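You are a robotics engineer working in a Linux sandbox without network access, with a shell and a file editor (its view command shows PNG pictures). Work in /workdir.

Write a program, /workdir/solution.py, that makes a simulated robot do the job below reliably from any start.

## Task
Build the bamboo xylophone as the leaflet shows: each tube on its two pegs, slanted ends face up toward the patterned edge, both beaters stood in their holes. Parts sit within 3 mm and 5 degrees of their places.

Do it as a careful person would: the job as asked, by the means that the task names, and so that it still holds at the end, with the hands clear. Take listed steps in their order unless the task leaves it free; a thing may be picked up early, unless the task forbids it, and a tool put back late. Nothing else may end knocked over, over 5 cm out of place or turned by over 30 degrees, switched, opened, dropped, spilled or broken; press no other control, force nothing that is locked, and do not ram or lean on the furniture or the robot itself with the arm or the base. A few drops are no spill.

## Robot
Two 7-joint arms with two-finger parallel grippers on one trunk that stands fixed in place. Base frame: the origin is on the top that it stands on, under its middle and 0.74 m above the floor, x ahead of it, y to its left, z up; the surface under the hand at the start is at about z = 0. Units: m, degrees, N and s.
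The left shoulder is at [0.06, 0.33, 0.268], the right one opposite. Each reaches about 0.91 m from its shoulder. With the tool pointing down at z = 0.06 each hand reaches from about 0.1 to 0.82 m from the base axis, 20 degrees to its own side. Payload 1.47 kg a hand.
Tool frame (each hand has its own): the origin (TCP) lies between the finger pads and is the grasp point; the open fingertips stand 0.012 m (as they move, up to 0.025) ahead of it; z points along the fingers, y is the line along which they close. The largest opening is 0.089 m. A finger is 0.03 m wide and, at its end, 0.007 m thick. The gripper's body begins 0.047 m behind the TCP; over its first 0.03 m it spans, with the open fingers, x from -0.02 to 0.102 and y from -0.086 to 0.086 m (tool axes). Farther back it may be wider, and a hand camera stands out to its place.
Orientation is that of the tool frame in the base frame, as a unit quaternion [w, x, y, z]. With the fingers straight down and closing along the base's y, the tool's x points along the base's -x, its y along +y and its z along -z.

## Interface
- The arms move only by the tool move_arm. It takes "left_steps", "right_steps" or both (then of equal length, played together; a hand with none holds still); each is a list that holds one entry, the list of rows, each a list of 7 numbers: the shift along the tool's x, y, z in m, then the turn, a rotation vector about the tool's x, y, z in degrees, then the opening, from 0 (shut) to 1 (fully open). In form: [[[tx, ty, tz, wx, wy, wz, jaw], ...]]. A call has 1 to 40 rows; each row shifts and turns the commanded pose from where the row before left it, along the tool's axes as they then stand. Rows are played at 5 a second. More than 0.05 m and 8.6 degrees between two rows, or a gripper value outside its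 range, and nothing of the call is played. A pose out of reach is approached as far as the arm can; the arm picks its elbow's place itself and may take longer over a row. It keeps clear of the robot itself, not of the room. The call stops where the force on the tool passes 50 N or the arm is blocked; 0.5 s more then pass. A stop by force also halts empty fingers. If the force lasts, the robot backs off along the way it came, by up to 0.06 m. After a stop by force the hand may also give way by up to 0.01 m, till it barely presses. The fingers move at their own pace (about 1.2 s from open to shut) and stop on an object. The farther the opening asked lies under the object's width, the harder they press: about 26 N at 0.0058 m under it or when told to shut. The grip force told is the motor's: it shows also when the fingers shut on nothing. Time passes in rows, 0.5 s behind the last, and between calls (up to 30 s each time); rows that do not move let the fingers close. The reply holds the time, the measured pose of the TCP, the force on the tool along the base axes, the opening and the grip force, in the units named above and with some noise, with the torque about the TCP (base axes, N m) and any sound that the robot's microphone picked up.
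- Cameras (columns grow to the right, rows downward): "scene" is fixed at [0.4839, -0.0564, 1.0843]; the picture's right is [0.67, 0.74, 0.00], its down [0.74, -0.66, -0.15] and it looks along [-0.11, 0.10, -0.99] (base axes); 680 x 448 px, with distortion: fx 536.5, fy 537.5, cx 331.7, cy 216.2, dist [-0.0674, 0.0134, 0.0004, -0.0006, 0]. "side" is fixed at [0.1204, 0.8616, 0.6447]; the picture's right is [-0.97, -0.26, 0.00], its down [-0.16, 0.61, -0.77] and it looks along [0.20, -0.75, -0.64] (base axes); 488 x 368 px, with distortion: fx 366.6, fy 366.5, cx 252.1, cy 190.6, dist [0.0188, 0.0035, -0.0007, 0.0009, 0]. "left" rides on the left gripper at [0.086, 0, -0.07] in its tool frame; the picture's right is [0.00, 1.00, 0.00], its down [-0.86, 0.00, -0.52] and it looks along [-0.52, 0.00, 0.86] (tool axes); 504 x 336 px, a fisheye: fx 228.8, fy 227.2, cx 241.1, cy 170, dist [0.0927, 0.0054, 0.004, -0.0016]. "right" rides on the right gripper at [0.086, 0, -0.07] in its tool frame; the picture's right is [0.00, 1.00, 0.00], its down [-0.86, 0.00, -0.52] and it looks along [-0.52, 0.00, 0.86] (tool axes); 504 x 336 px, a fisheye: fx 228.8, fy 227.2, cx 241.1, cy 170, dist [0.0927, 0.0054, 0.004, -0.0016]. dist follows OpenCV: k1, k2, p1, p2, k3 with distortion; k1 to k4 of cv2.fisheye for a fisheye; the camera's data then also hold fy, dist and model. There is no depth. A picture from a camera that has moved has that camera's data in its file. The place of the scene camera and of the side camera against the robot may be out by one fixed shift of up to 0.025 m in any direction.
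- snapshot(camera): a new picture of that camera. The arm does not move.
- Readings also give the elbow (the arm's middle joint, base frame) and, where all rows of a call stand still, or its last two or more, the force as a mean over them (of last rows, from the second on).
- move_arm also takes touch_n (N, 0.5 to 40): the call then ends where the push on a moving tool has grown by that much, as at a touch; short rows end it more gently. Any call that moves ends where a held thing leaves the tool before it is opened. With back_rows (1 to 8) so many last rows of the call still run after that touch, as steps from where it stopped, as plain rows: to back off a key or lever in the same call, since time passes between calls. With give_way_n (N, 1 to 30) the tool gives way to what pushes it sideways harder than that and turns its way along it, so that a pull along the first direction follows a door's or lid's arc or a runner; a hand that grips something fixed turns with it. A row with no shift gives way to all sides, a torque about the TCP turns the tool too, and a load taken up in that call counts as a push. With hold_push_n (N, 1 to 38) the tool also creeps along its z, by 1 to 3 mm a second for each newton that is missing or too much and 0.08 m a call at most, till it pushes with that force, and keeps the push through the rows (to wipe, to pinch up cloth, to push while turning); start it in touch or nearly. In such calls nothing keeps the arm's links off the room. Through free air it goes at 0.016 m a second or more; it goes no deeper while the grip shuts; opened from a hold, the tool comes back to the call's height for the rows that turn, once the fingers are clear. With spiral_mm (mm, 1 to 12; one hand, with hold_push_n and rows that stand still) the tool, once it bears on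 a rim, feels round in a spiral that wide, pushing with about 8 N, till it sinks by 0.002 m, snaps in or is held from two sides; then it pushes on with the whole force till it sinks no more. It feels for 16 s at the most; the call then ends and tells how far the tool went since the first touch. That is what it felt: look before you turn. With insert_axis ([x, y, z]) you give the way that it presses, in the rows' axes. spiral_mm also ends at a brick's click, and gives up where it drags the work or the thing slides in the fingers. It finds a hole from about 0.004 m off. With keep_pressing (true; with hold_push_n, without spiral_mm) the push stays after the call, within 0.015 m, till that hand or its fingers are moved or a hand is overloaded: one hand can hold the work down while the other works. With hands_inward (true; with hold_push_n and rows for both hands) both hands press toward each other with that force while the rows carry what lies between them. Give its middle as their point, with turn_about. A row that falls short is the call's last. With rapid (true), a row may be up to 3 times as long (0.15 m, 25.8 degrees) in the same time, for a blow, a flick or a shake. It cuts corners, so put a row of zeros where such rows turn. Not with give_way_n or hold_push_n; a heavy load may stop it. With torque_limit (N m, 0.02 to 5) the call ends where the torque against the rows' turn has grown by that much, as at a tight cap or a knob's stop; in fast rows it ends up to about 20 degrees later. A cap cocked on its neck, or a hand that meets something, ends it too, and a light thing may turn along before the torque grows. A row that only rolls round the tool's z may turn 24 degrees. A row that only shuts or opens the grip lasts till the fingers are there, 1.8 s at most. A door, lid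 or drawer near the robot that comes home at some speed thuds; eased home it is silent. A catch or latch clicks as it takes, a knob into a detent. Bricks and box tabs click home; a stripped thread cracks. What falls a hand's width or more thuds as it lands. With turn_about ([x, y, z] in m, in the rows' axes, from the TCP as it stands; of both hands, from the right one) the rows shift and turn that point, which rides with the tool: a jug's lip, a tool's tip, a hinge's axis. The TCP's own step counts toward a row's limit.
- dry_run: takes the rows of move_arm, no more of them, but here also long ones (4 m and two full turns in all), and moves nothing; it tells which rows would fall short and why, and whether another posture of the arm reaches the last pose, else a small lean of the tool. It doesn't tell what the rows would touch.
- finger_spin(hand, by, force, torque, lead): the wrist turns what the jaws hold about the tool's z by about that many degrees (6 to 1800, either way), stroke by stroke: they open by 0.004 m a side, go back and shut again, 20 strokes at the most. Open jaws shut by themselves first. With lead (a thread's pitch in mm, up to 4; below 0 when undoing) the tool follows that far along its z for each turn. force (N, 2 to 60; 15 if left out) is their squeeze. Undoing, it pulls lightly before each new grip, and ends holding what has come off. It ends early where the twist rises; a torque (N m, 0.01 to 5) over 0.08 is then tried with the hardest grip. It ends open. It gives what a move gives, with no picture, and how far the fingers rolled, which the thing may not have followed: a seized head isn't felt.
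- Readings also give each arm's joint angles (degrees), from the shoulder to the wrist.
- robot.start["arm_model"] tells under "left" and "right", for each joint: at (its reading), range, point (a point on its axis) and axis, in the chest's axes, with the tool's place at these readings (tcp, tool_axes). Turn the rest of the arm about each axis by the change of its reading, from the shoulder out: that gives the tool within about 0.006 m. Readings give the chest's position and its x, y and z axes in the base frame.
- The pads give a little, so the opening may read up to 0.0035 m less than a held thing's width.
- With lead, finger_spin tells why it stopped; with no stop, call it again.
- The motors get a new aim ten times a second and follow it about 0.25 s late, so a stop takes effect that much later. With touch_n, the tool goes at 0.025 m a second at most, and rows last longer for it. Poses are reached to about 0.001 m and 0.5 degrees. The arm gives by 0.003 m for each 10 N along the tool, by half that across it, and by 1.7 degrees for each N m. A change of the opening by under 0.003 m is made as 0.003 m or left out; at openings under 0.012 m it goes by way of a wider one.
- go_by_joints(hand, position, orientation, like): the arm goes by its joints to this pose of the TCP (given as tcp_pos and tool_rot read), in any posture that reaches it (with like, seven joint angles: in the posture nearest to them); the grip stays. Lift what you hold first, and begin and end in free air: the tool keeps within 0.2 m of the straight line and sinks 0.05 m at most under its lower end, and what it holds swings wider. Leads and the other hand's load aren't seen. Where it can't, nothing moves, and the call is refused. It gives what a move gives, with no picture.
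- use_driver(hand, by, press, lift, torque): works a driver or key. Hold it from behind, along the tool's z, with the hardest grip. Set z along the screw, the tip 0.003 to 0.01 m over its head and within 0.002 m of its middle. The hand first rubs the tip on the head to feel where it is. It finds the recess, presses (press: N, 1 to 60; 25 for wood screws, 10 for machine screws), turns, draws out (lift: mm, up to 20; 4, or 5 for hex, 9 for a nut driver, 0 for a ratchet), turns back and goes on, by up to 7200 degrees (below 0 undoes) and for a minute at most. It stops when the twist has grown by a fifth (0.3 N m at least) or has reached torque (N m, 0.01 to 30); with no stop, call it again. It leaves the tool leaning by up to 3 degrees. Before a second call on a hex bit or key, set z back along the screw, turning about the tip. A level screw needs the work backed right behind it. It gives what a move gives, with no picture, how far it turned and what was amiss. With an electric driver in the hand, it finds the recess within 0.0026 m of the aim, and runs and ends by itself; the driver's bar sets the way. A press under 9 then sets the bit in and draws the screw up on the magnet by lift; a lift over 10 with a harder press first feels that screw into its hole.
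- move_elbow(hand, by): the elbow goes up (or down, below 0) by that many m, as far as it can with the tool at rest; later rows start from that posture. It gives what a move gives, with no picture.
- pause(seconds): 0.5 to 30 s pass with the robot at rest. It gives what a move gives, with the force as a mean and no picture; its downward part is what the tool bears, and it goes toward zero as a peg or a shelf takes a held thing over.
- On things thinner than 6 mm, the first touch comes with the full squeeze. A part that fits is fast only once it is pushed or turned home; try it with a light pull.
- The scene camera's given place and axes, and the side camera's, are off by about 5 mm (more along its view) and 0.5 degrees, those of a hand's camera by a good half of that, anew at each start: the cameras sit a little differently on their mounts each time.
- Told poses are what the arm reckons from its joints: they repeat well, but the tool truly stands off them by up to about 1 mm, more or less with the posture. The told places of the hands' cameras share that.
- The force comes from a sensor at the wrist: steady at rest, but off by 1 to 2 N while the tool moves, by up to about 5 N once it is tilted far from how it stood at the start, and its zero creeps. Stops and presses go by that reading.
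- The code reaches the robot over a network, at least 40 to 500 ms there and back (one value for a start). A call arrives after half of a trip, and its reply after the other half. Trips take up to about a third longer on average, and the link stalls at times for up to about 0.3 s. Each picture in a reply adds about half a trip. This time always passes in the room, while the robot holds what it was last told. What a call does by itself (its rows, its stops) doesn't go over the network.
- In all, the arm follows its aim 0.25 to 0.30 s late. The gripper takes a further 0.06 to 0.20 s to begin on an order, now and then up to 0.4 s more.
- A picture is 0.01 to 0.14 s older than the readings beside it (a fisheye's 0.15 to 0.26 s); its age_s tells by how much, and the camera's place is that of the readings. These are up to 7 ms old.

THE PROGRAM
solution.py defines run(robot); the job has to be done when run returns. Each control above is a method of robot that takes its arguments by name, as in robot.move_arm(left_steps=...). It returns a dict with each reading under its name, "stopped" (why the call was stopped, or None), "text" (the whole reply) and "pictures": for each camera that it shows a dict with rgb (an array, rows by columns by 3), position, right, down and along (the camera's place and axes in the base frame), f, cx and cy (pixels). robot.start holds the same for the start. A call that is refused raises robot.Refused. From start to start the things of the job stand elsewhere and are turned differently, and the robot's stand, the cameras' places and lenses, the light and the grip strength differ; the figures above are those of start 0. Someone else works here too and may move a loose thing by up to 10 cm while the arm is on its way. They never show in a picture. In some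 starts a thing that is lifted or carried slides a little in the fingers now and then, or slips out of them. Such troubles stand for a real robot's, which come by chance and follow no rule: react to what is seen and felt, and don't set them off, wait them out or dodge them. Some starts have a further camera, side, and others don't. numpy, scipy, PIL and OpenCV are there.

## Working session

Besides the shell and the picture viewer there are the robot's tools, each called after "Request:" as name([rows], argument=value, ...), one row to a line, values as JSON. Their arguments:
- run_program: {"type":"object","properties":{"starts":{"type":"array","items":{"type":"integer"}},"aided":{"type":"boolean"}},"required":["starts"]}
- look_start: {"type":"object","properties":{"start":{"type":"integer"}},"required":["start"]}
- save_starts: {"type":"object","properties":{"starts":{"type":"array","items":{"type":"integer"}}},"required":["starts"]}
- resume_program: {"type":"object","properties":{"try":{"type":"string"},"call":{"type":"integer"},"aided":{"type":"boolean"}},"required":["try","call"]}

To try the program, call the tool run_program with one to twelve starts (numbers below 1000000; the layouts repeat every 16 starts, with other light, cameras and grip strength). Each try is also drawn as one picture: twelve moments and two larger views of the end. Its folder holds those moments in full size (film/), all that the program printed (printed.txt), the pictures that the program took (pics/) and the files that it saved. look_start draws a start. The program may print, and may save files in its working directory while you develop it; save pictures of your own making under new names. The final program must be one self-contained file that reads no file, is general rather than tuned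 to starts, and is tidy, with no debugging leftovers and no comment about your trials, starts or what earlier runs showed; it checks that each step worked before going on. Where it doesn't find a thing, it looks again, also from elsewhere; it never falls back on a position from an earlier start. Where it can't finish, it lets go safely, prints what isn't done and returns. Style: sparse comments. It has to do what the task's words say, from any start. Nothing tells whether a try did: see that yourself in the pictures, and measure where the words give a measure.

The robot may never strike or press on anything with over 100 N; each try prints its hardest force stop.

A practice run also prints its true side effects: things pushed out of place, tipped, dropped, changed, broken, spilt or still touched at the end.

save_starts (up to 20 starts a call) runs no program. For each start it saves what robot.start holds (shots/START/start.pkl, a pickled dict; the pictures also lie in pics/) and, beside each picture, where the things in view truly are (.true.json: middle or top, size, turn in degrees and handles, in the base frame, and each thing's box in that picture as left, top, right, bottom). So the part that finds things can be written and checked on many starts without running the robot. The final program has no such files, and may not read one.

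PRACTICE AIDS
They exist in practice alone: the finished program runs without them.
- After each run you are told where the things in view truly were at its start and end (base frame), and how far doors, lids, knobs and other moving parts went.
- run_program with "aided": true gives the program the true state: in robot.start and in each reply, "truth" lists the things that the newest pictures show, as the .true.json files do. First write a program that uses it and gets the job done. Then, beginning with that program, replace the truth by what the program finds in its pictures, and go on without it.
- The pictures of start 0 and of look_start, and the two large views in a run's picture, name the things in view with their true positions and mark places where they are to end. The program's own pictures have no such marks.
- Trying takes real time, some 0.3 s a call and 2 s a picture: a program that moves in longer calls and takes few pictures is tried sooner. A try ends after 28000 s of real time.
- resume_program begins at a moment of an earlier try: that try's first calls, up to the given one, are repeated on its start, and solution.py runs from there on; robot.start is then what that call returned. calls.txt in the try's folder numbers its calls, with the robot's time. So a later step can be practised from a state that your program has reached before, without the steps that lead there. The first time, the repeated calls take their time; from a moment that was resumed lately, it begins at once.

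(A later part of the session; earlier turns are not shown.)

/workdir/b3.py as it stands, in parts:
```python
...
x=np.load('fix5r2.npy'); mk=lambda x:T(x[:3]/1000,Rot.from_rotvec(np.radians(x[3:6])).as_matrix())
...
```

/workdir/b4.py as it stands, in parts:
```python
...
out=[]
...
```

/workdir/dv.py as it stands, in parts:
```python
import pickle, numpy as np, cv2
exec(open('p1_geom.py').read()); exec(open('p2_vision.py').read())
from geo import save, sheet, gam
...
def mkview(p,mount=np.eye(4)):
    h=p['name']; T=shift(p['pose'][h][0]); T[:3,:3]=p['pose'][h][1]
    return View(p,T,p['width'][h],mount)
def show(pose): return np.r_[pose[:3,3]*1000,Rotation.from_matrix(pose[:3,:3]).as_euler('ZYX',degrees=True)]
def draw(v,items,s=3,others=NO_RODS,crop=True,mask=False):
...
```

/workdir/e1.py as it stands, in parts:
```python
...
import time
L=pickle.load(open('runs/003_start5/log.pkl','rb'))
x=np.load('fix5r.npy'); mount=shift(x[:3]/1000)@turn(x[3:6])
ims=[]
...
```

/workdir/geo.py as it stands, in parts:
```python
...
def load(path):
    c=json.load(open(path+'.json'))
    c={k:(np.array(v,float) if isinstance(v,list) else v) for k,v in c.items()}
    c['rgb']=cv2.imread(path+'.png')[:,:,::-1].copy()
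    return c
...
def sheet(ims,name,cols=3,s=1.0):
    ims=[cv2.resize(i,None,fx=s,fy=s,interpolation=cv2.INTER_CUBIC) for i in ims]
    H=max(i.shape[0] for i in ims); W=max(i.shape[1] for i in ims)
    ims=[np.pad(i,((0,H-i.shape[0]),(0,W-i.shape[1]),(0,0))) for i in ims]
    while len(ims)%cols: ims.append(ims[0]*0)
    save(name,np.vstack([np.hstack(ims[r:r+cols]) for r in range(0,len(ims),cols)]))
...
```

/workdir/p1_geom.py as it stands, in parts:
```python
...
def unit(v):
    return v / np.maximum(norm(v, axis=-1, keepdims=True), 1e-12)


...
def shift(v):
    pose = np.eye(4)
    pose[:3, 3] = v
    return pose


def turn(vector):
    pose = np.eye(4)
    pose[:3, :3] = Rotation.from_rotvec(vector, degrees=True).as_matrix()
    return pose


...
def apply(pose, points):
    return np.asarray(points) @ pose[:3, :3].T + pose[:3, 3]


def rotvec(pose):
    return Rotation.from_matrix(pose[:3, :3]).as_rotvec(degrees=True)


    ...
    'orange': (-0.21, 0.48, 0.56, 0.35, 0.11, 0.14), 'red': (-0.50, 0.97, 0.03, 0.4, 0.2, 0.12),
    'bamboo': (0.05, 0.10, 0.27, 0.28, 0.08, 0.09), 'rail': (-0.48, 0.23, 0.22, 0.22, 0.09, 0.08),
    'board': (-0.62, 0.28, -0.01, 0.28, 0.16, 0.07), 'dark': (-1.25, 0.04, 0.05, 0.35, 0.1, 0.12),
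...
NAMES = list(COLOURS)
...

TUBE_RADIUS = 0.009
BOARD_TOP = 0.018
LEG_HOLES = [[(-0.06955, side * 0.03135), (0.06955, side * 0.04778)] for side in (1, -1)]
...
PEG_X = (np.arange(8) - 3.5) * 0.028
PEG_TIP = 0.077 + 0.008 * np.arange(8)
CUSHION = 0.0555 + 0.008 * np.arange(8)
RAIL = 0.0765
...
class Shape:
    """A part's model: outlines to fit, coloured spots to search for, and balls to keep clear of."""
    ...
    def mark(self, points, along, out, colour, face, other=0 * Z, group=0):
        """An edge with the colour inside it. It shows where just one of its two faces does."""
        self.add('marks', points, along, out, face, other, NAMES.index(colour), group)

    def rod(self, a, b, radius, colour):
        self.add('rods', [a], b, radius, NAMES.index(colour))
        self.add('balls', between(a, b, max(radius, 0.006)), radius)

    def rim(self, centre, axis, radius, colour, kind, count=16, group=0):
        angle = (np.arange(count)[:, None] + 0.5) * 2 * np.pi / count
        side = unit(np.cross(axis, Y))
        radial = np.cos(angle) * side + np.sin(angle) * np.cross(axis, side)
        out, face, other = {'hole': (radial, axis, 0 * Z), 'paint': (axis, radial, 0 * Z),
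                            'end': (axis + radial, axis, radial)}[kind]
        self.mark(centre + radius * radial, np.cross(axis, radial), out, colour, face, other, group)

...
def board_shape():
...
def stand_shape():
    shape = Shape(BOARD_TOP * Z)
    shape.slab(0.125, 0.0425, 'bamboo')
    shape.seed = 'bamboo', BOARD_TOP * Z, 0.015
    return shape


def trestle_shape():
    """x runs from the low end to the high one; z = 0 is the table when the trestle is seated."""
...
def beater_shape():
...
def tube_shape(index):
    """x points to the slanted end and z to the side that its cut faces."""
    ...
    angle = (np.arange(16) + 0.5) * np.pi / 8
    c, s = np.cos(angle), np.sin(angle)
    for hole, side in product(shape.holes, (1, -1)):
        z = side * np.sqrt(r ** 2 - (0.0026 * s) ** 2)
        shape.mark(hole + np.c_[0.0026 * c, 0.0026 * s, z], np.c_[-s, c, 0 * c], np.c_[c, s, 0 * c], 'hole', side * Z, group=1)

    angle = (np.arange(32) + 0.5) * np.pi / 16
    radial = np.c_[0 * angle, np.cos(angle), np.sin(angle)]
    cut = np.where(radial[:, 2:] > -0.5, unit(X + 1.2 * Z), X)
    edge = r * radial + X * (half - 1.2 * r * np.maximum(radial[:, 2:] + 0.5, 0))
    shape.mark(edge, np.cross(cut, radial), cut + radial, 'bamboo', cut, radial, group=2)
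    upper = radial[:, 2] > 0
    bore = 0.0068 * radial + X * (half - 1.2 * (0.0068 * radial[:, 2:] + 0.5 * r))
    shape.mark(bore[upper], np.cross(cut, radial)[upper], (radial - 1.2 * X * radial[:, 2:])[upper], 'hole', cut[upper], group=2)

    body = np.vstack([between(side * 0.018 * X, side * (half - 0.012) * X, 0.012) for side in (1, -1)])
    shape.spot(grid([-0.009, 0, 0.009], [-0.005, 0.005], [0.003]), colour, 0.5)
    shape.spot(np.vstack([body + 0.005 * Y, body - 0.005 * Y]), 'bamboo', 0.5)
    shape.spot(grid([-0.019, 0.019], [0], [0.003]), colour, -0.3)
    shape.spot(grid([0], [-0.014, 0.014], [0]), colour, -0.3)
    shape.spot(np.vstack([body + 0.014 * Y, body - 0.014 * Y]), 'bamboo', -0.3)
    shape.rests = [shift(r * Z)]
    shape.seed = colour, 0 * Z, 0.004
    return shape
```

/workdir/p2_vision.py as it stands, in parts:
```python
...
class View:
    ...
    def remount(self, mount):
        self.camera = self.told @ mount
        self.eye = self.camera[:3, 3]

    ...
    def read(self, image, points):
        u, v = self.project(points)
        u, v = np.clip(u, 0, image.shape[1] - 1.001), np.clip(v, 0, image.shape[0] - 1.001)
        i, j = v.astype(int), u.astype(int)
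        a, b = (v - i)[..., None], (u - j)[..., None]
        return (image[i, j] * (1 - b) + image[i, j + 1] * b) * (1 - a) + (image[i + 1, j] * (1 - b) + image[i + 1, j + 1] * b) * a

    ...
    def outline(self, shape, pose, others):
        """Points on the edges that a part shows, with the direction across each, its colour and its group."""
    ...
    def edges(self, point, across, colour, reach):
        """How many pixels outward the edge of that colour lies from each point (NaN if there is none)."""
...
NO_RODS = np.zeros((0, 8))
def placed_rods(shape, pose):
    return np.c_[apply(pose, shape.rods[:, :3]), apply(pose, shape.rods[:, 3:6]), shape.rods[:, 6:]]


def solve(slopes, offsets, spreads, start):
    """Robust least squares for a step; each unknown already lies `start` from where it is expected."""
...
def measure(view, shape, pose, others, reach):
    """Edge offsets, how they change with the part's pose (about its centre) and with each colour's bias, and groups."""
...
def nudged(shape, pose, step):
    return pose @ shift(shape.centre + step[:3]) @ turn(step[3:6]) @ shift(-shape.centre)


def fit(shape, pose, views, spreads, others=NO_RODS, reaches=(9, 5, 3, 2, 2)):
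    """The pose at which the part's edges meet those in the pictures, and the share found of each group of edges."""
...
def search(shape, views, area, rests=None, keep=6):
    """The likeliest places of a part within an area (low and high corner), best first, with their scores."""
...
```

View /workdir/v/o.png

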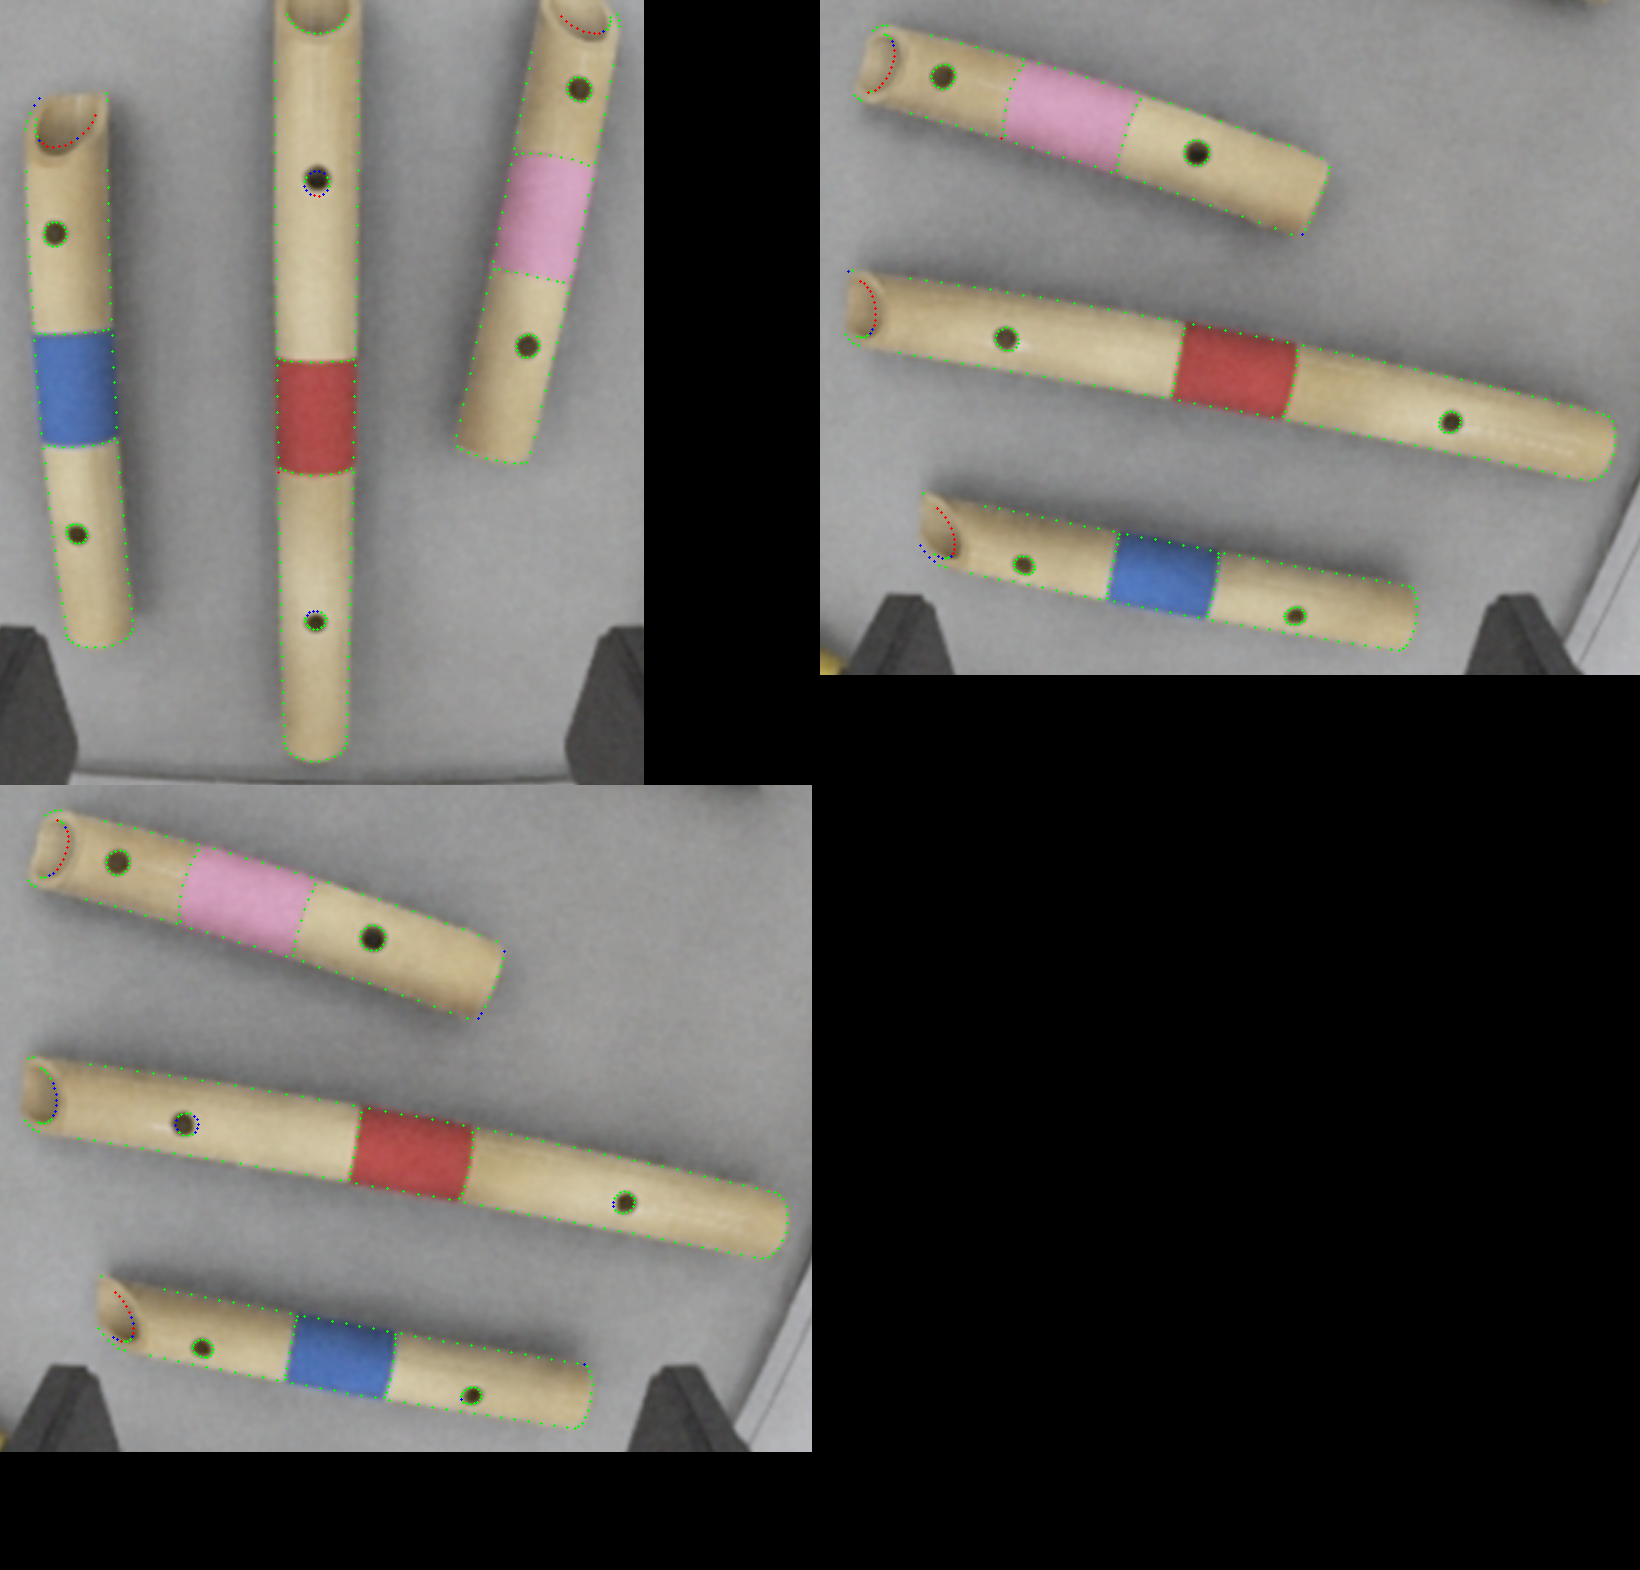

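```bash
cd /workdir; python3 - <<'E'
s=open('p1_geom.py').read()
a=s.index("    cut = np.where(radial"); b=s.index("    body = np.vstack")
s=s[:a]+"""    cut = np.where(radial[:, 2:] * r > SLANT_START, unit(X + SLANT * Z), X)
    edge = r * radial + X * (half - SLANT * np.maximum(r * radial[:, 2:] - SLANT_START, 0))
    shape.mark(edge, np.cross(cut, radial), cut + radial, 'bamboo', cut, radial, group=2)
    cut, radial = cut[radial[:, 2] > 0.2], radial[radial[:, 2] > 0.2]
    edge = BORE * radial + X * (half - SLANT * (BORE * radial[:, 2:] - SLANT_START))
    shape.mark(edge, np.cross(cut, radial), radial - SLANT * X * radial[:, 2:], 'hole', cut, group=2)

"""+s[b:]
s=s.replace("TUBE_RADIUS = 0.009\n","TUBE_RADIUS, BORE = 0.009, 0.0068\nSLANT, SLANT_START = 1.2, -0.0045\n")
open('p1_geom.py','w').write(s)
E
cat > e2.py <<'E'
import dv
from dv import *
L=pickle.load(open('runs/003_start5/log.pkl','rb'))
D=[]
for k in range(20,26):
    v=mkview(L[k])
    for i in (0,2,6,7):
        sh=tube_shape(i); F=search(sh,[v],[(0.1,0.0),(0.45,0.6)])
        if not F or F[0][0]<0.8: continue
        pose=max((fit(sh,F[0][1]@turn(Z*fl),[v],(5,5,3,8,1,5)) for fl in (0,180)),key=lambda o:o[1][2])[0]
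        sh.marks=sh.marks[sh.marks[:,16]!=2]
        pose,q=fit(sh,pose,[v],(5,5,3,8,1,5)); D.append((v,i,pose))
print(len(D))
R=[]
for sl,st,bo in product((1.0,1.2,1.4,1.6,1.8,2),(-.0065,-.0055,-.0045,-.0035,-.0025,-.0015,-.0005),(.006,.0065,.007)):
    dv.SLANT,dv.SLANT_START,dv.BORE=sl,st,bo; S={i:tube_shape(i) for i in (0,2,6,7)}; n=0;m=0
    for v,i,pose in D:
        off,_,_,g=measure(v,S[i],pose,NO_RODS,2); o=off[g==2]; n+=np.nansum(np.exp(-(o/0.6)**2)); m+=len(o)
    R.append((n/m,sl,st,bo))
for r in sorted(R)[::-1][:8]: print(r)
E
python3 e2.py
cat > e3.py <<'E'
from dv import *
import time
L=pickle.load(open('runs/003_start5/log.pkl','rb'))
def calibrate(shape,pose,views):
    mount=np.eye(4); moved=np.zeros(12+len(NAMES))
    spreads=np.r_[[.01,.01,.001,.05,.05,5],[.004]*3,[.5]*3,[.3]*len(NAMES)]
    for reach in (9,6,4,2,2,2):
        A=[];b=[]
        for v in views:
            v.remount(mount)
            P,N,C,G=v.outline(shape,pose,NO_RODS); off,px=v.edges(P,N,C,reach)
            lp,ln=apply(inv(pose),P)-shape.centre,N@pose[:3,:3]; cp,cn=apply(inv(v.camera),P),N@v.camera[:3,:3]
            A.append(np.c_[np.c_[ln,np.radians(np.cross(lp,ln)),-cn,-np.radians(np.cross(cp,cn))]/px[:,None],np.eye(len(NAMES))[C]]); b.append(off)
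        A,b=np.vstack(A),np.concatenate(b); ok=~np.isnan(b)
        st,r=solve(A[ok],b[ok],spreads,moved); moved[:12]+=st[:12]
        pose=nudged(shape,pose,st); mount=mount@shift(st[6:9])@turn(st[9:12])
    print('cal',show(pose),show(mount),st[12:],ok.mean(),np.median(abs(r)))
    return mount
B=board_shape()
for idx in ((0,1,2,3,4,7,8,10),(0,1,2,3),(4,7,8,10),(0,2),(1,3)):
    V=[mkview(L[k]) for k in idx]; m=calibrate(B,shift([.434,-.011,0])@turn(Z*174),V)
    if len(idx)==8: mount=m
print(np.load('fix5r.npy'))
T,Be,St=trestle_shape(),beater_shape(),stand_shape(); ims=[]
for k in range(11,20):
    v=mkview(L[k],mount); items=[]
    P=[shift([.311,-.285,0])@turn(Z*-111),shift([.356,-.303,0])@turn(Z*-111)]
    for j in (0,1):
        pose,q=fit(T,P[j],[v],(2,2,1,1,.3,1),placed_rods(T,P[1-j]),reaches=(4,3,2,2)); print(k,'T',j,show(pose),q); items.append((T,pose))
    for p in ([.357,-.17,0],[.402,-.187,0]):
        pose,q=fit(Be,shift(p)@turn(Z*-111),[v],(3,3,.5,2,2,.01)); items.append((Be,pose))
        print('                                                                    B',apply(pose,Be.centre)*1000,pose[:3,3]*1000,q)
    if k in (11,13,15,18): ims.append(draw(v,items,s=2.5,crop=True))
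sheet(ims,'o',cols=2)
E
python3 e3.py
```

```text
18
(np.float64(0.5967030950460461), 1.2, -0.0065, 0.0065)
(np.float64(0.5018820174689841), 1.4, -0.0055, 0.006)
(np.float64(0.466761507692605), 1.4, -0.0045, 0.007)
(np.float64(0.44951541892184055), 1.6, -0.0035, 0.0065)
(np.float64(0.42345735002084334), 1.2, -0.0065, 0.006)
(np.float64(0.42067181127934333), 1.2, -0.0065, 0.007)
(np.float64(0.4152917394836076), 1.4, -0.0045, 0.0065)
(np.float64(0.3976249132001129), 1.2, -0.0055, 0.007)
cal [433.47 -10.68  -0.03 173.61  -0.09  -0.04] [ 0.88  1.23  1.03  0.04  0.06 -0.22] [ 0.    0.    0.    0.    0.    0.    0.    0.    0.    0.   -0.13  0.    0.   -0.28] 0.9883296863603209 0.1177827783036019
cal [433.46 -10.68  -0.   173.82  -0.02  -0.01] [ 0.39  1.37  0.76 -0.16  0.16 -0.2 ] [ 0.    0.    0.    0.    0.    0.    0.    0.    0.    0.   -0.05  0.    0.   -0.32] 0.9886363636363636 0.10117123341403883
cal [431.02 -11.52  -0.23 173.63  -0.07  -0.03] [ 3.45  0.41  1.14  0.01  0.02 -0.19] [ 0.    0.    0.    0.    0.    0.    0.    0.    0.    0.   -0.19  0.    0.   -0.23] 0.9864864864864865 0.12043467970844458
cal [433.32 -10.1    0.03 173.66  -0.    -0.01] [ 1.23  0.66  1.04 -0.01  0.12 -0.34] [ 0.    0.    0.    0.    0.    0.    0.    0.    0.    0.   -0.04  0.    0.   -0.3 ] 0.9885057471264368 0.08780843377308704
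cal [433.57 -10.69   0.04 173.78  -0.01  -0.  ] [ 1.15  1.69  0.8  -0.13 -0.01 -0.16] [ 0.    0.    0.    0.    0.    0.    0.    0.    0.    0.   -0.09  0.    0.   -0.33] 0.9887640449438202 0.0857836277795592
[  1.32   0.86  -0.15  -0.31  -0.04  -0.09 433.62 -10.84 173.72]
11 T 0 [ 310.8  -283.14    1.95 -111.34    0.33   -0.71] [0.54 0.68 0.  ]
11 T 1 [ 355.58 -300.78    1.66 -111.14    0.16   -0.39] [0.6  0.68 0.  ]
                                                                    B [ 357.46 -171.38  114.88] [ 358.07 -160.87    0.36] [0.6  0.89 0.22]
                                                                    B [ 401.94 -188.63  114.85] [ 404.73 -178.98    0.29] [0.63 0.89 0.22]
12 T 0 [ 312.41 -283.89    2.45 -110.9     0.27    0.45] [0.42 0.7  0.  ]
12 T 1 [ 355.94 -300.8     1.93 -111.03    0.25   -0.13] [0.56 0.59 0.  ]
                                                                    B [ 358.98 -170.13  114.93] [ 354.65 -167.1     0.05] [0.6  0.   0.67]
                                                                    B [ 401.89 -188.73  114.83] [ 403.37 -181.82    0.05] [0.56 0.89 0.22]
13 T 0 [ 312.4  -284.01    2.12 -110.83    0.      0.57] [0.47 0.71 0.  ]
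13 T 1 [ 355.7  -300.6     2.13 -111.05    0.07   -0.24] [0.65 0.58 0.  ]
                                                                    B [ 357.54 -171.21  114.81] [ 354.86 -169.28   -0.14] [0.6  0.89 0.67]
                                                                    B [ 401.84 -188.26  114.8 ] [ 401.05 -184.66   -0.15] [0.56 0.89 0.11]
14 T 0 [ 310.29 -283.01    1.11 -111.15    0.12   -0.41] [0.48 0.71 0.  ]
14 T 1 [ 355.33 -300.53    0.96 -110.98    0.06    0.11] [0.73 0.61 0.  ]
                                                                    B [ 356.23 -170.79  114.62] [ 353.86 -169.15   -0.34] [0.56 0.89 0.  ]
                                                                    B [ 400.6  -187.92  114.66] [ 397.4  -186.23   -0.29] [0.62 0.89 0.  ]
15 T 0 [ 310.28 -282.8     0.67 -111.04    0.18   -0.23] [0.58 0.54 0.  ]
15 T 1 [ 354.86 -300.34    0.75 -111.15   -0.02    0.08] [0.73 0.66 0.  ]
                                                                    B [ 355.14 -171.03  114.8 ] [ 345.77 -171.96    0.18] [0.56 0.64 0.33]
                                                                    B [ 400.27 -187.81  114.48] [ 405.6  -183.63   -0.32] [0.71 0.73 0.67]
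16 T 0 [ 311.33 -282.98    0.21 -110.92   -0.08    0.52] [0.66 0.35 0.  ]
16 T 1 [ 355.23 -299.92    0.5  -111.01   -0.08    0.18] [0.82 0.5  0.  ]
                                                                    B [ 354.5  -164.64  115.11] [ 351.43 -168.38    0.21] [0.56 0.   0.22]
                                                                    B [ 400.25 -186.95  114.44] [ 401.84 -184.9    -0.53] [0.68 0.5  0.  ]
17 T 0 [ 311.26 -283.11    0.07 -111.02   -0.1     0.24] [0.64 0.31 0.  ]
17 T 1 [ 356.08 -300.45    0.19 -110.99   -0.05    0.5 ] [0.84 0.51 0.  ]
                                                                    B [ 351.14 -169.37  113.9 ] [ 352.69 -168.68   -1.09] [0.59 0.32 0.44]
                                                                    B [ 401.24 -187.83  114.99] [ 399.81 -184.1     0.06] [0.66 0.   0.  ]
18 T 0 [ 311.35 -283.4     1.9  -111.13    0.11   -0.3 ] [0.41 0.66 0.  ]
18 T 1 [ 355.88 -300.59    2.22 -111.09    0.02   -0.19] [0.58 0.57 0.  ]
                                                                    B [ 350.07 -170.53  114.98] [ 360.43 -168.9     0.46] [0.47 0.84 0.44]
                                                                    B [ 402.42 -188.29  114.89] [ 408.64 -187.91    0.06] [0.31 0.89 0.44]
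19 T 0 [ 312.45 -284.34    2.2  -110.79   -0.04    0.61] [0.52 0.6  0.  ]
19 T 1 [ 355.57 -300.97    1.94 -111.25   -0.02   -0.53] [0.69 0.6  0.  ]
                                                                    B [ 357.7  -170.77  115.01] [ 359.29 -174.58    0.08] [0.39 0.18 0.25]
                                                                    B [ 402.81 -187.84  115.  ] [ 399.01 -187.25    0.06] [0.3  0.73 0.33]
```

View /workdir/v/o.png

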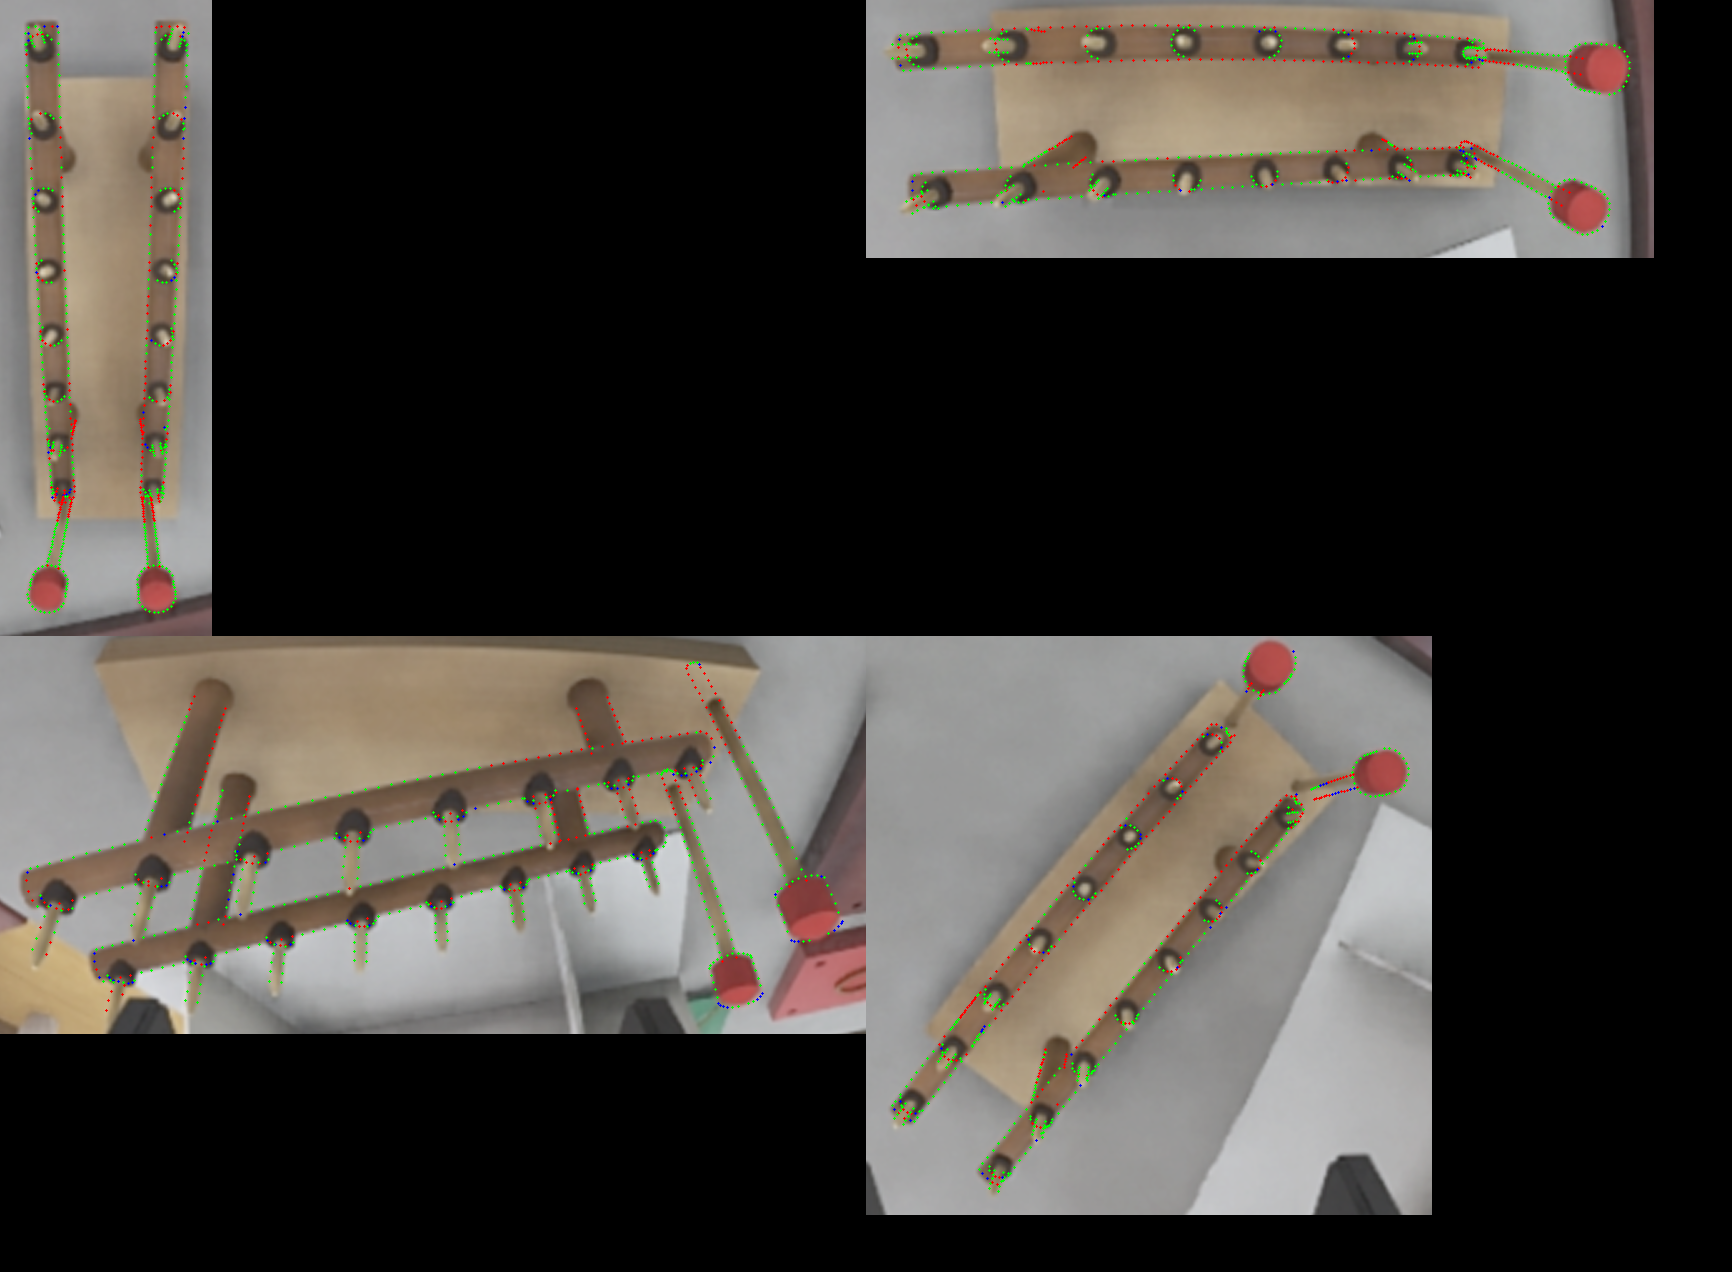

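```bash
cd /workdir; sed -i 's/TUBE_RADIUS, BORE = 0.009, 0.0068/TUBE_RADIUS, BORE = 0.009, 0.0065/; s/SLANT, SLANT_START = 1.2, -0.0045/SLANT, SLANT_START = 1.2, -0.0065/' p1_geom.py
sed -i 's/for sl,st,bo in product.*/for sl,st,bo in product((0.9,1.0,1.1,1.2,1.3),(-.009,-.008,-.007,-.0065,-.006),(.006,.0065,.007)):/' e2.py; python3 e2.py
cat > e4.py <<'E'
from dv import *
L=pickle.load(open('runs/003_start5/log.pkl','rb'))
B=board_shape()
V=[mkview(L[k]) for k in range(11)]
for v in V: print(show(v.camera))
pose0=shift([.434,-.011,0])@turn(Z*174)
# per-view free fits, then regress
F=[]
for v in V:
    p,q=fit(B,pose0,[v],(5,5,5,1,1,2)); F.append(p); print(show(p),q)
from scipy.optimize import least_squares
def res(x):
    m=shift(x[:3]/1000)@turn(x[3:6]); Bp=shift([x[6]/1000,x[7]/1000,x[10]/1000])@turn(Z*x[8]); out=[]
    for v,p in zip(V,F):
        rel=inv(v.told)@p@shift(B.centre); rel[:3,3]*=1+x[9]/100
        e=inv(Bp@shift(B.centre))@v.told@m@rel
        out.append(np.r_[e[:3,3]*1000,rotvec(e)*3])
    return np.r_[np.ravel(out),x[10]]
s=least_squares(res,[0,0,0,0,0,0,434,-11,174,0,0]); print(s.x); print(res(s.x)[:-1].reshape(-1,6)/[1,1,1,3,3,3]); print(np.sqrt(np.diag(inv(s.jac.T@s.jac)))*np.std(s.fun))
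E
python3 e4.py; cat b3.py b4.py | head -70; python3 -c "
import numpy as np; print(np.load('fix5r2.npy')[:12])"
```

```text
18
(np.float64(0.6584128179824293), 1.2, -0.0065, 0.0065)
(np.float64(0.6285818821896176), 1.3, -0.006, 0.006)
(np.float64(0.6014571917626111), 1.2, -0.006, 0.007)
(np.float64(0.5984137448847668), 1.3, -0.006, 0.0065)
(np.float64(0.574514756016707), 1.2, -0.007, 0.006)
(np.float64(0.527733960419414), 1.1, -0.007, 0.007)
(np.float64(0.5259708733010128), 1.2, -0.0065, 0.007)
(np.float64(0.5134744154169377), 1.3, -0.0065, 0.006)
[278.1  -11.1  274.7   90.    -0.32 148.8 ]
[406.6  -11.   266.5   90.33  -0.37 173.9 ]
[ 322.5  -119.4   274.6   134.79    0.29  148.77]
[ 423.7  -114.8   277.7   176.05    0.14  158.14]
[ 424.2  -107.    272.8   176.02   -0.11  160.08]
[ 424.2  -107.    272.8   176.02   -0.11  160.07]
[ 424.2  -107.    272.8   176.02   -0.11  160.08]
[329.3  -28.1  166.8  179.96   0.02 163.76]
[ 400.7   -27.5   166.8  -179.76   -0.27  163.87]
[404.1  -27.4  166.9  179.72  -0.25 163.85]
[405.1  -27.3  166.9  179.74  -0.25 163.82]
[430.69 -11.95  -0.53 173.6   -0.34   0.06] [0.92 0.97 0.  ]
[431.09 -11.83   0.46 173.66  -0.18   0.01] [0.93 0.97 0.  ]
[432.65 -13.41  -0.24 173.6   -0.13   0.27] [0.96 0.97 0.  ]
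[434.5  -13.42  -0.03 173.66  -0.09   0.16] [0.95 0.97 0.  ]
[434.5  -13.5    0.25 173.67  -0.13   0.21] [0.95 0.97 0.  ]
[434.49 -13.49   0.28 173.67  -0.12   0.2 ] [0.95 0.97 0.  ]
[434.53 -13.51   0.27 173.67  -0.14   0.23] [0.95 0.97 0.  ]
[434.67 -12.76   0.78 173.65   0.02   0.14] [0.91 0.96 0.  ]
[434.48 -12.84   0.5  173.64  -0.     0.14] [0.94 0.97 0.  ]
[434.44 -12.85   0.71 173.63   0.01   0.06] [0.95 0.97 0.  ]
[434.46 -12.7    0.79 173.64  -0.01   0.04] [0.95 0.97 0.  ]
[  1.23   1.33   1.16  -0.19  -0.01  -0.05 433.44 -10.73 173.69  -0.04  -0.02]
[[ 0.1   0.04 -0.2   0.07 -0.15 -0.06]
 [ 0.04 -0.11 -0.35  0.01  0.01  0.02]
 [-0.22 -0.06  0.09  0.14  0.01 -0.04]
 [-0.1   0.05 -0.15 -0.03 -0.07  0.02]
 [-0.11  0.15  0.05  0.02 -0.11  0.03]
 [-0.1   0.15  0.08  0.01 -0.1   0.02]
 [-0.15  0.15  0.07  0.03 -0.13  0.02]
 [ 0.01 -0.19  0.2  -0.06  0.02  0.01]
 [ 0.16 -0.04 -0.11 -0.05 -0.   -0.01]
 [ 0.19 -0.01  0.11 -0.13  0.01 -0.02]
 [ 0.18 -0.14  0.18 -0.15 -0.    0.  ]]
[0.13 0.13 0.24 0.02 0.02 0.06 0.1  0.1  0.07 0.08 0.16]
from fit0 import *
import sys
np.set_printoptions(precision=2,suppress=True,linewidth=150)
L=pickle.load(open('runs/003_start5/log.pkl','rb'))
x=np.load('fix5r2.npy'); mk=lambda x:T(x[:3]/1000,Rot.from_rotvec(np.radians(x[3:6])).as_matrix())
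def cyl(C,a,b,r,n):
    a,b=np.array(a),np.array(b); t=(np.arange(n)+.5)[:,None]/n; A=a+t*(b-a); u=unit(b-a)
    d=C-a; d=d-u*(d@u); D=np.linalg.norm(d); e1=d/D; e2=np.cross(u,e1); c=r/D; s=np.sqrt(1-c*c)
    return cat([(A+r*(c*e1+k*s*e2),np.tile(u,(n,1)),np.tile(c*e1+k*s*e2,(n,1))) for k in (1,-1)])
V=[View(L[i]) for i in (11,12,13,14,15,18,19)]
for v in V:
    v.setcam(mk(x)); r,g,b=cv2.GaussianBlur(v.p['rgb'].astype(np.float32),(0,0),.6).transpose(2,0,1); v.F['brown']=r-b; v.F['y']=g-b+0.5*g
for c in ([.3112,-.2855,0],[.356,-.303,0]):
  M=T(c,rz(-111)); est=[]
  for i in range(8):
    p=np.array([.028*(i-3.5),0,.077+.008*i]); rad=0.0022
    for it,w in enumerate((5,3,2,2)):
        A=[];b=[]
        for v in V[:5] if c[0]<.33 else V:
            C=v.cam[:3,3]; P0=ap(M,p)
            P,n,off,px,ok=v.edges('y',*cyl(C,P0-[0,0,.018],P0-[0,0,.006],rad,6),w,8)
            A.append(np.c_[n@M[:3,:3]*[1,1,0],np.ones(len(n)),px*1000]/px[:,None]); b.append(off)
            d=unit(P0-C)
            if abs(d[2])<0.9:
                P,n,off,px,ok=v.edges('y',P0[None],unit(np.cross(d,[0,0,1]))[None],np.array([[0,0,1.]]),w,8)
                A.append(np.c_[n@M[:3,:3],np.zeros((len(n),2))]/px[:,None]); b.append(off)
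        xx,r=robust(np.vstack(A),np.concatenate(b),[.01]*3+[.001,1e-9]); p+=xx[:3]; rad+=xx[3]
    est.append([*p*1000,rad*1000,len(r),np.median(abs(r))])
  est=np.array(est); print(est); print(np.polyfit(np.arange(8)-3.5,est[:,:3],1))
  A=[];b=[]
  for v in V[:5]:
    a,e=ap(M,[-.1,0,.073-.1*8/28]),ap(M,[.1,0,.073+.1*8/28])
    Q=cyl(v.cam[:3,3],a,e,.0058,40)
    P,n,off,px,ok=v.edges('red',*Q,3,4)
    A.append(np.c_[(n@M[:3,:3])[:,1:],np.ones(len(n))]/px[:,None]); b.append(off)
  print('rail dy dz dr',robust(np.vstack(A),np.concatenate(b),[.01]*3)[0]*1000)
for c in ([.357,-.17,.06],[.402,-.187,.06]):
    c=np.array(c); t=np.array([0,0,1.]); rad=.003
    for w in (6,4,2,2):
        A=[];b=[]
        for v in V[:5]:
            P,n,off,px,ok=v.edges('y',*cyl(v.cam[:3,3],c-.035*t,c+.04*t,rad,20),w,8)
            A.append(np.c_[n[:,:2],n[:,:2]*(P[:,2:]-c[2]),np.ones(len(n))]/px[:,None]); b.append(off)
        xx,r=robust(np.vstack(A),np.concatenate(b),[.01,.01,.1,.1,.001]); c[:2]+=xx[:2]; t[:2]+=xx[2:4]; rad+=xx[4]
    print('beater',c*1000,np.degrees(t[:2]),rad*1000,len(r),np.median(abs(r)))
exec(open('b3.py').read().split('V=[View')[0])
def draw(im,v,P,s,col=(0,255,0)):
    for u in proj(v.p,P): cv2.circle(im,tuple(np.round(((u+.5)*s-.5)*16).astype(int)),12,col,-1,cv2.LINE_AA,4)
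out=[]
for i,box in ((15,(30,50,420,250)),(16,(0,50,390,250)),(13,(90,40,410,200))):
    v=View(L[i]); v.setcam(mk(x)); s=4 if i!=13 else 4.875
    im=cv2.resize(gam(v.p['rgb']),None,fx=s,fy=s,interpolation=cv2.INTER_CUBIC); C=v.cam[:3,3]
    M=T([.3118,-.2842,0],rz(-111.2))
    for k in range(8):
        p=ap(M,[.028*(k-3.5),0,.077+.008*k])
        draw(im,v,cyl(C,p-[0,0,.022],p-[0,0,.004],.002,4)[0],s); draw(im,v,p[None],s,(255,0,0)); draw(im,v,circle(p-[0,0,.022],.005,12)[0],s,(0,255,255))
    draw(im,v,cyl(C,ap(M,[-.107,0,.0745-.107*8/28]),ap(M,[.107,0,.0745+.107*8/28]),.0058,30)[0],s,(255,255,0))
    for u,z in ((-.07,.05),(.07,.09)):
        draw(im,v,cyl(C,ap(M,[u,0,.024]),ap(M,[u,0,z]),.0065,8)[0],s,(255,0,255)); draw(im,v,circle(ap(M,[u,0,.018]),.008,12)[0],s,(0,0,255))
    b=np.array([.3566,-.1693,.06]); t=np.array([.0134,-.018,1])
    draw(im,v,cyl(C,b-.04*t,b+.045*t,.003,12)[0],s)
    for z in (.046,.062): draw(im,v,circle(b+z*t,.008,12)[0],s,(0,255,255))
    out.append(im[int(box[1]*s):int(box[3]*s),int(box[0]*s):int(box[2]*s)])
sheet(out[:2],'a',1)
[ 1.12073575e+00  1.23436825e+00  1.48721389e+00 -1.74724168e-01
 -9.31204555e-03 -1.22231421e-01  4.33458041e+02 -1.08538019e+01
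 -2.76439003e-01  1.73748304e+02 -6.31387753e-01 -1.77008205e-01]
```

```bash
cd /workdir; sed -i "s/'rail': (-0.48, 0.23, 0.22, 0.22, 0.09, 0.08)/'rail': (-0.65, 0.24, 0.21, 0.3, 0.1, 0.1)/" p1_geom.py
cat > e5.py <<'E'
from dv import *
L=pickle.load(open('runs/003_start5/log.pkl','rb'))
mount=shift([.00123,.00133,.00116])@turn([-.19,-.01,-.05])
T=trestle_shape(); V=[mkview(L[k],mount) for k in range(11,20)]
P=[shift([.311,-.285,0])@turn(Z*-111),shift([.356,-.303,0])@turn(Z*-111)]
for it in (0,1):
  for j in (0,1):
    P[j],q=fit(T,P[j],V,(2,2,.01,1,.01,1),placed_rods(T,P[1-j]),reaches=(4,3,2,2)); print(show(P[j]),q)
def reg(name,sh):
    A=[];b=[]
    for j in (0,1):
        for v in V:
            off,sl,_,g=measure(v,sh,P[j],placed_rods(T,P[1-j]),3); px=1/norm(sl[:,:3],axis=1)
            A.append(np.c_[sl[:,:3],1/px,np.ones(len(px))]); b.append(off)
    A,b=np.vstack(A),np.concatenate(b); ok=~np.isnan(b)
    x,r=solve(A[ok],b[ok],np.array([.003,.003,.003,.003,.001]),np.zeros(5)); print(name,x[:4]*1000,ok.sum(),ok.mean().round(2),np.median(abs(r)).round(2))
for i in range(8):
    sh=Shape(RAIL*Z); sh.rim(np.array([PEG_X[i],0,CUSHION[i]]),Z,.005,'dark','end',16); sh.marks=sh.marks; reg('cush%d'%i,sh)
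for i in range(8):
    sh=Shape(RAIL*Z); sh.rod((PEG_X[i],0,CUSHION[i]+.004),(PEG_X[i],0,PEG_TIP[i]-.004),.002,'bamboo'); reg('peg%d'%i,sh)
sl=X+Z*8/28
for a,b in ((-.107,-.035),(-.035,.035),(.035,.107)):
    sh=Shape(RAIL*Z); sh.rod(RAIL*Z+a*sl,RAIL*Z+b*sl,.006,'rail'); reg('rail',sh)
for s in (-1,1):
    sh=Shape(RAIL*Z); sh.rim(RAIL*Z+s*.107*sl,unit(s*sl),.006,'rail','end',12); reg('end',sh)
    sh=Shape(RAIL*Z); sh.rod((s*.07,0,.024),(s*.07,0,RAIL+s*.02-.01),.006,'rail'); reg('leg',sh)
ims=[draw(V[k],[(T,P[0]),(T,P[1])],s=4.5) for k in (2,5)]
sheet(ims,'o',cols=1)
E
python3 e5.py
```

```text
[ 311.23 -283.51   -0.01 -111.04    0.01   -0.27] [0.71 0.59 0.  ]
[ 356.33 -300.83   -0.   -111.      0.      0.06] [0.79 0.56 0.  ]
[ 311.22 -283.49   -0.01 -111.04    0.01   -0.28] [0.71 0.59 0.  ]
[ 356.34 -300.83   -0.01 -111.      0.      0.06] [0.79 0.56 0.  ]
cush0 [-1.25  0.1   0.57  0.25] 118 0.8 0.33
cush1 [-0.65  0.12  1.08  0.22] 114 0.78 0.25
cush2 [-0.28  0.08  0.7   0.41] 116 0.78 0.29
cush3 [-0.05  0.04  0.78  0.43] 119 0.78 0.3
cush4 [0.33 0.04 0.9  0.34] 115 0.79 0.24
cush5 [0.51 0.2  0.81 0.2 ] 105 0.78 0.24
cush6 [0.73 0.14 1.32 0.12] 110 0.78 0.25
cush7 [0.95 0.18 1.45 0.03] 108 0.81 0.21
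peg0 [-0.97  0.05 -0.   -0.08] 90 0.75 0.16
peg1 [-0.76  0.08 -0.   -0.08] 95 0.85 0.17
peg2 [-0.51  0.2   0.    0.01] 60 0.92 0.22
peg3 [-0.27  0.17 -0.   -0.03] 62 0.97 0.2
peg4 [-0.02  0.06 -0.   -0.04] 53 0.93 0.17
peg5 [ 0.28  0.17  0.   -0.01] 96 1.0 0.15
peg6 [ 0.58  0.17 -0.   -0.04] 115 1.0 0.18
peg7 [ 0.59  0.09 -0.   -0.03] 126 0.96 0.18
rail [ 0.06  0.1  -0.19 -0.18] 520 0.78 0.17
rail [ 0.08  0.1  -0.27 -0.18] 613 0.92 0.18
rail [ 0.1   0.15 -0.37 -0.2 ] 550 0.86 0.21
end [-0.59  0.08 -0.47 -0.4 ] 97 0.96 0.26
leg [-0.22  0.08 -0.    0.32] 92 0.69 0.26
end [ 2.52 -0.59  1.28 -0.62] 65 0.71 0.49
leg [ 0.16  0.38 -0.    0.33] 301 0.81 0.15
```

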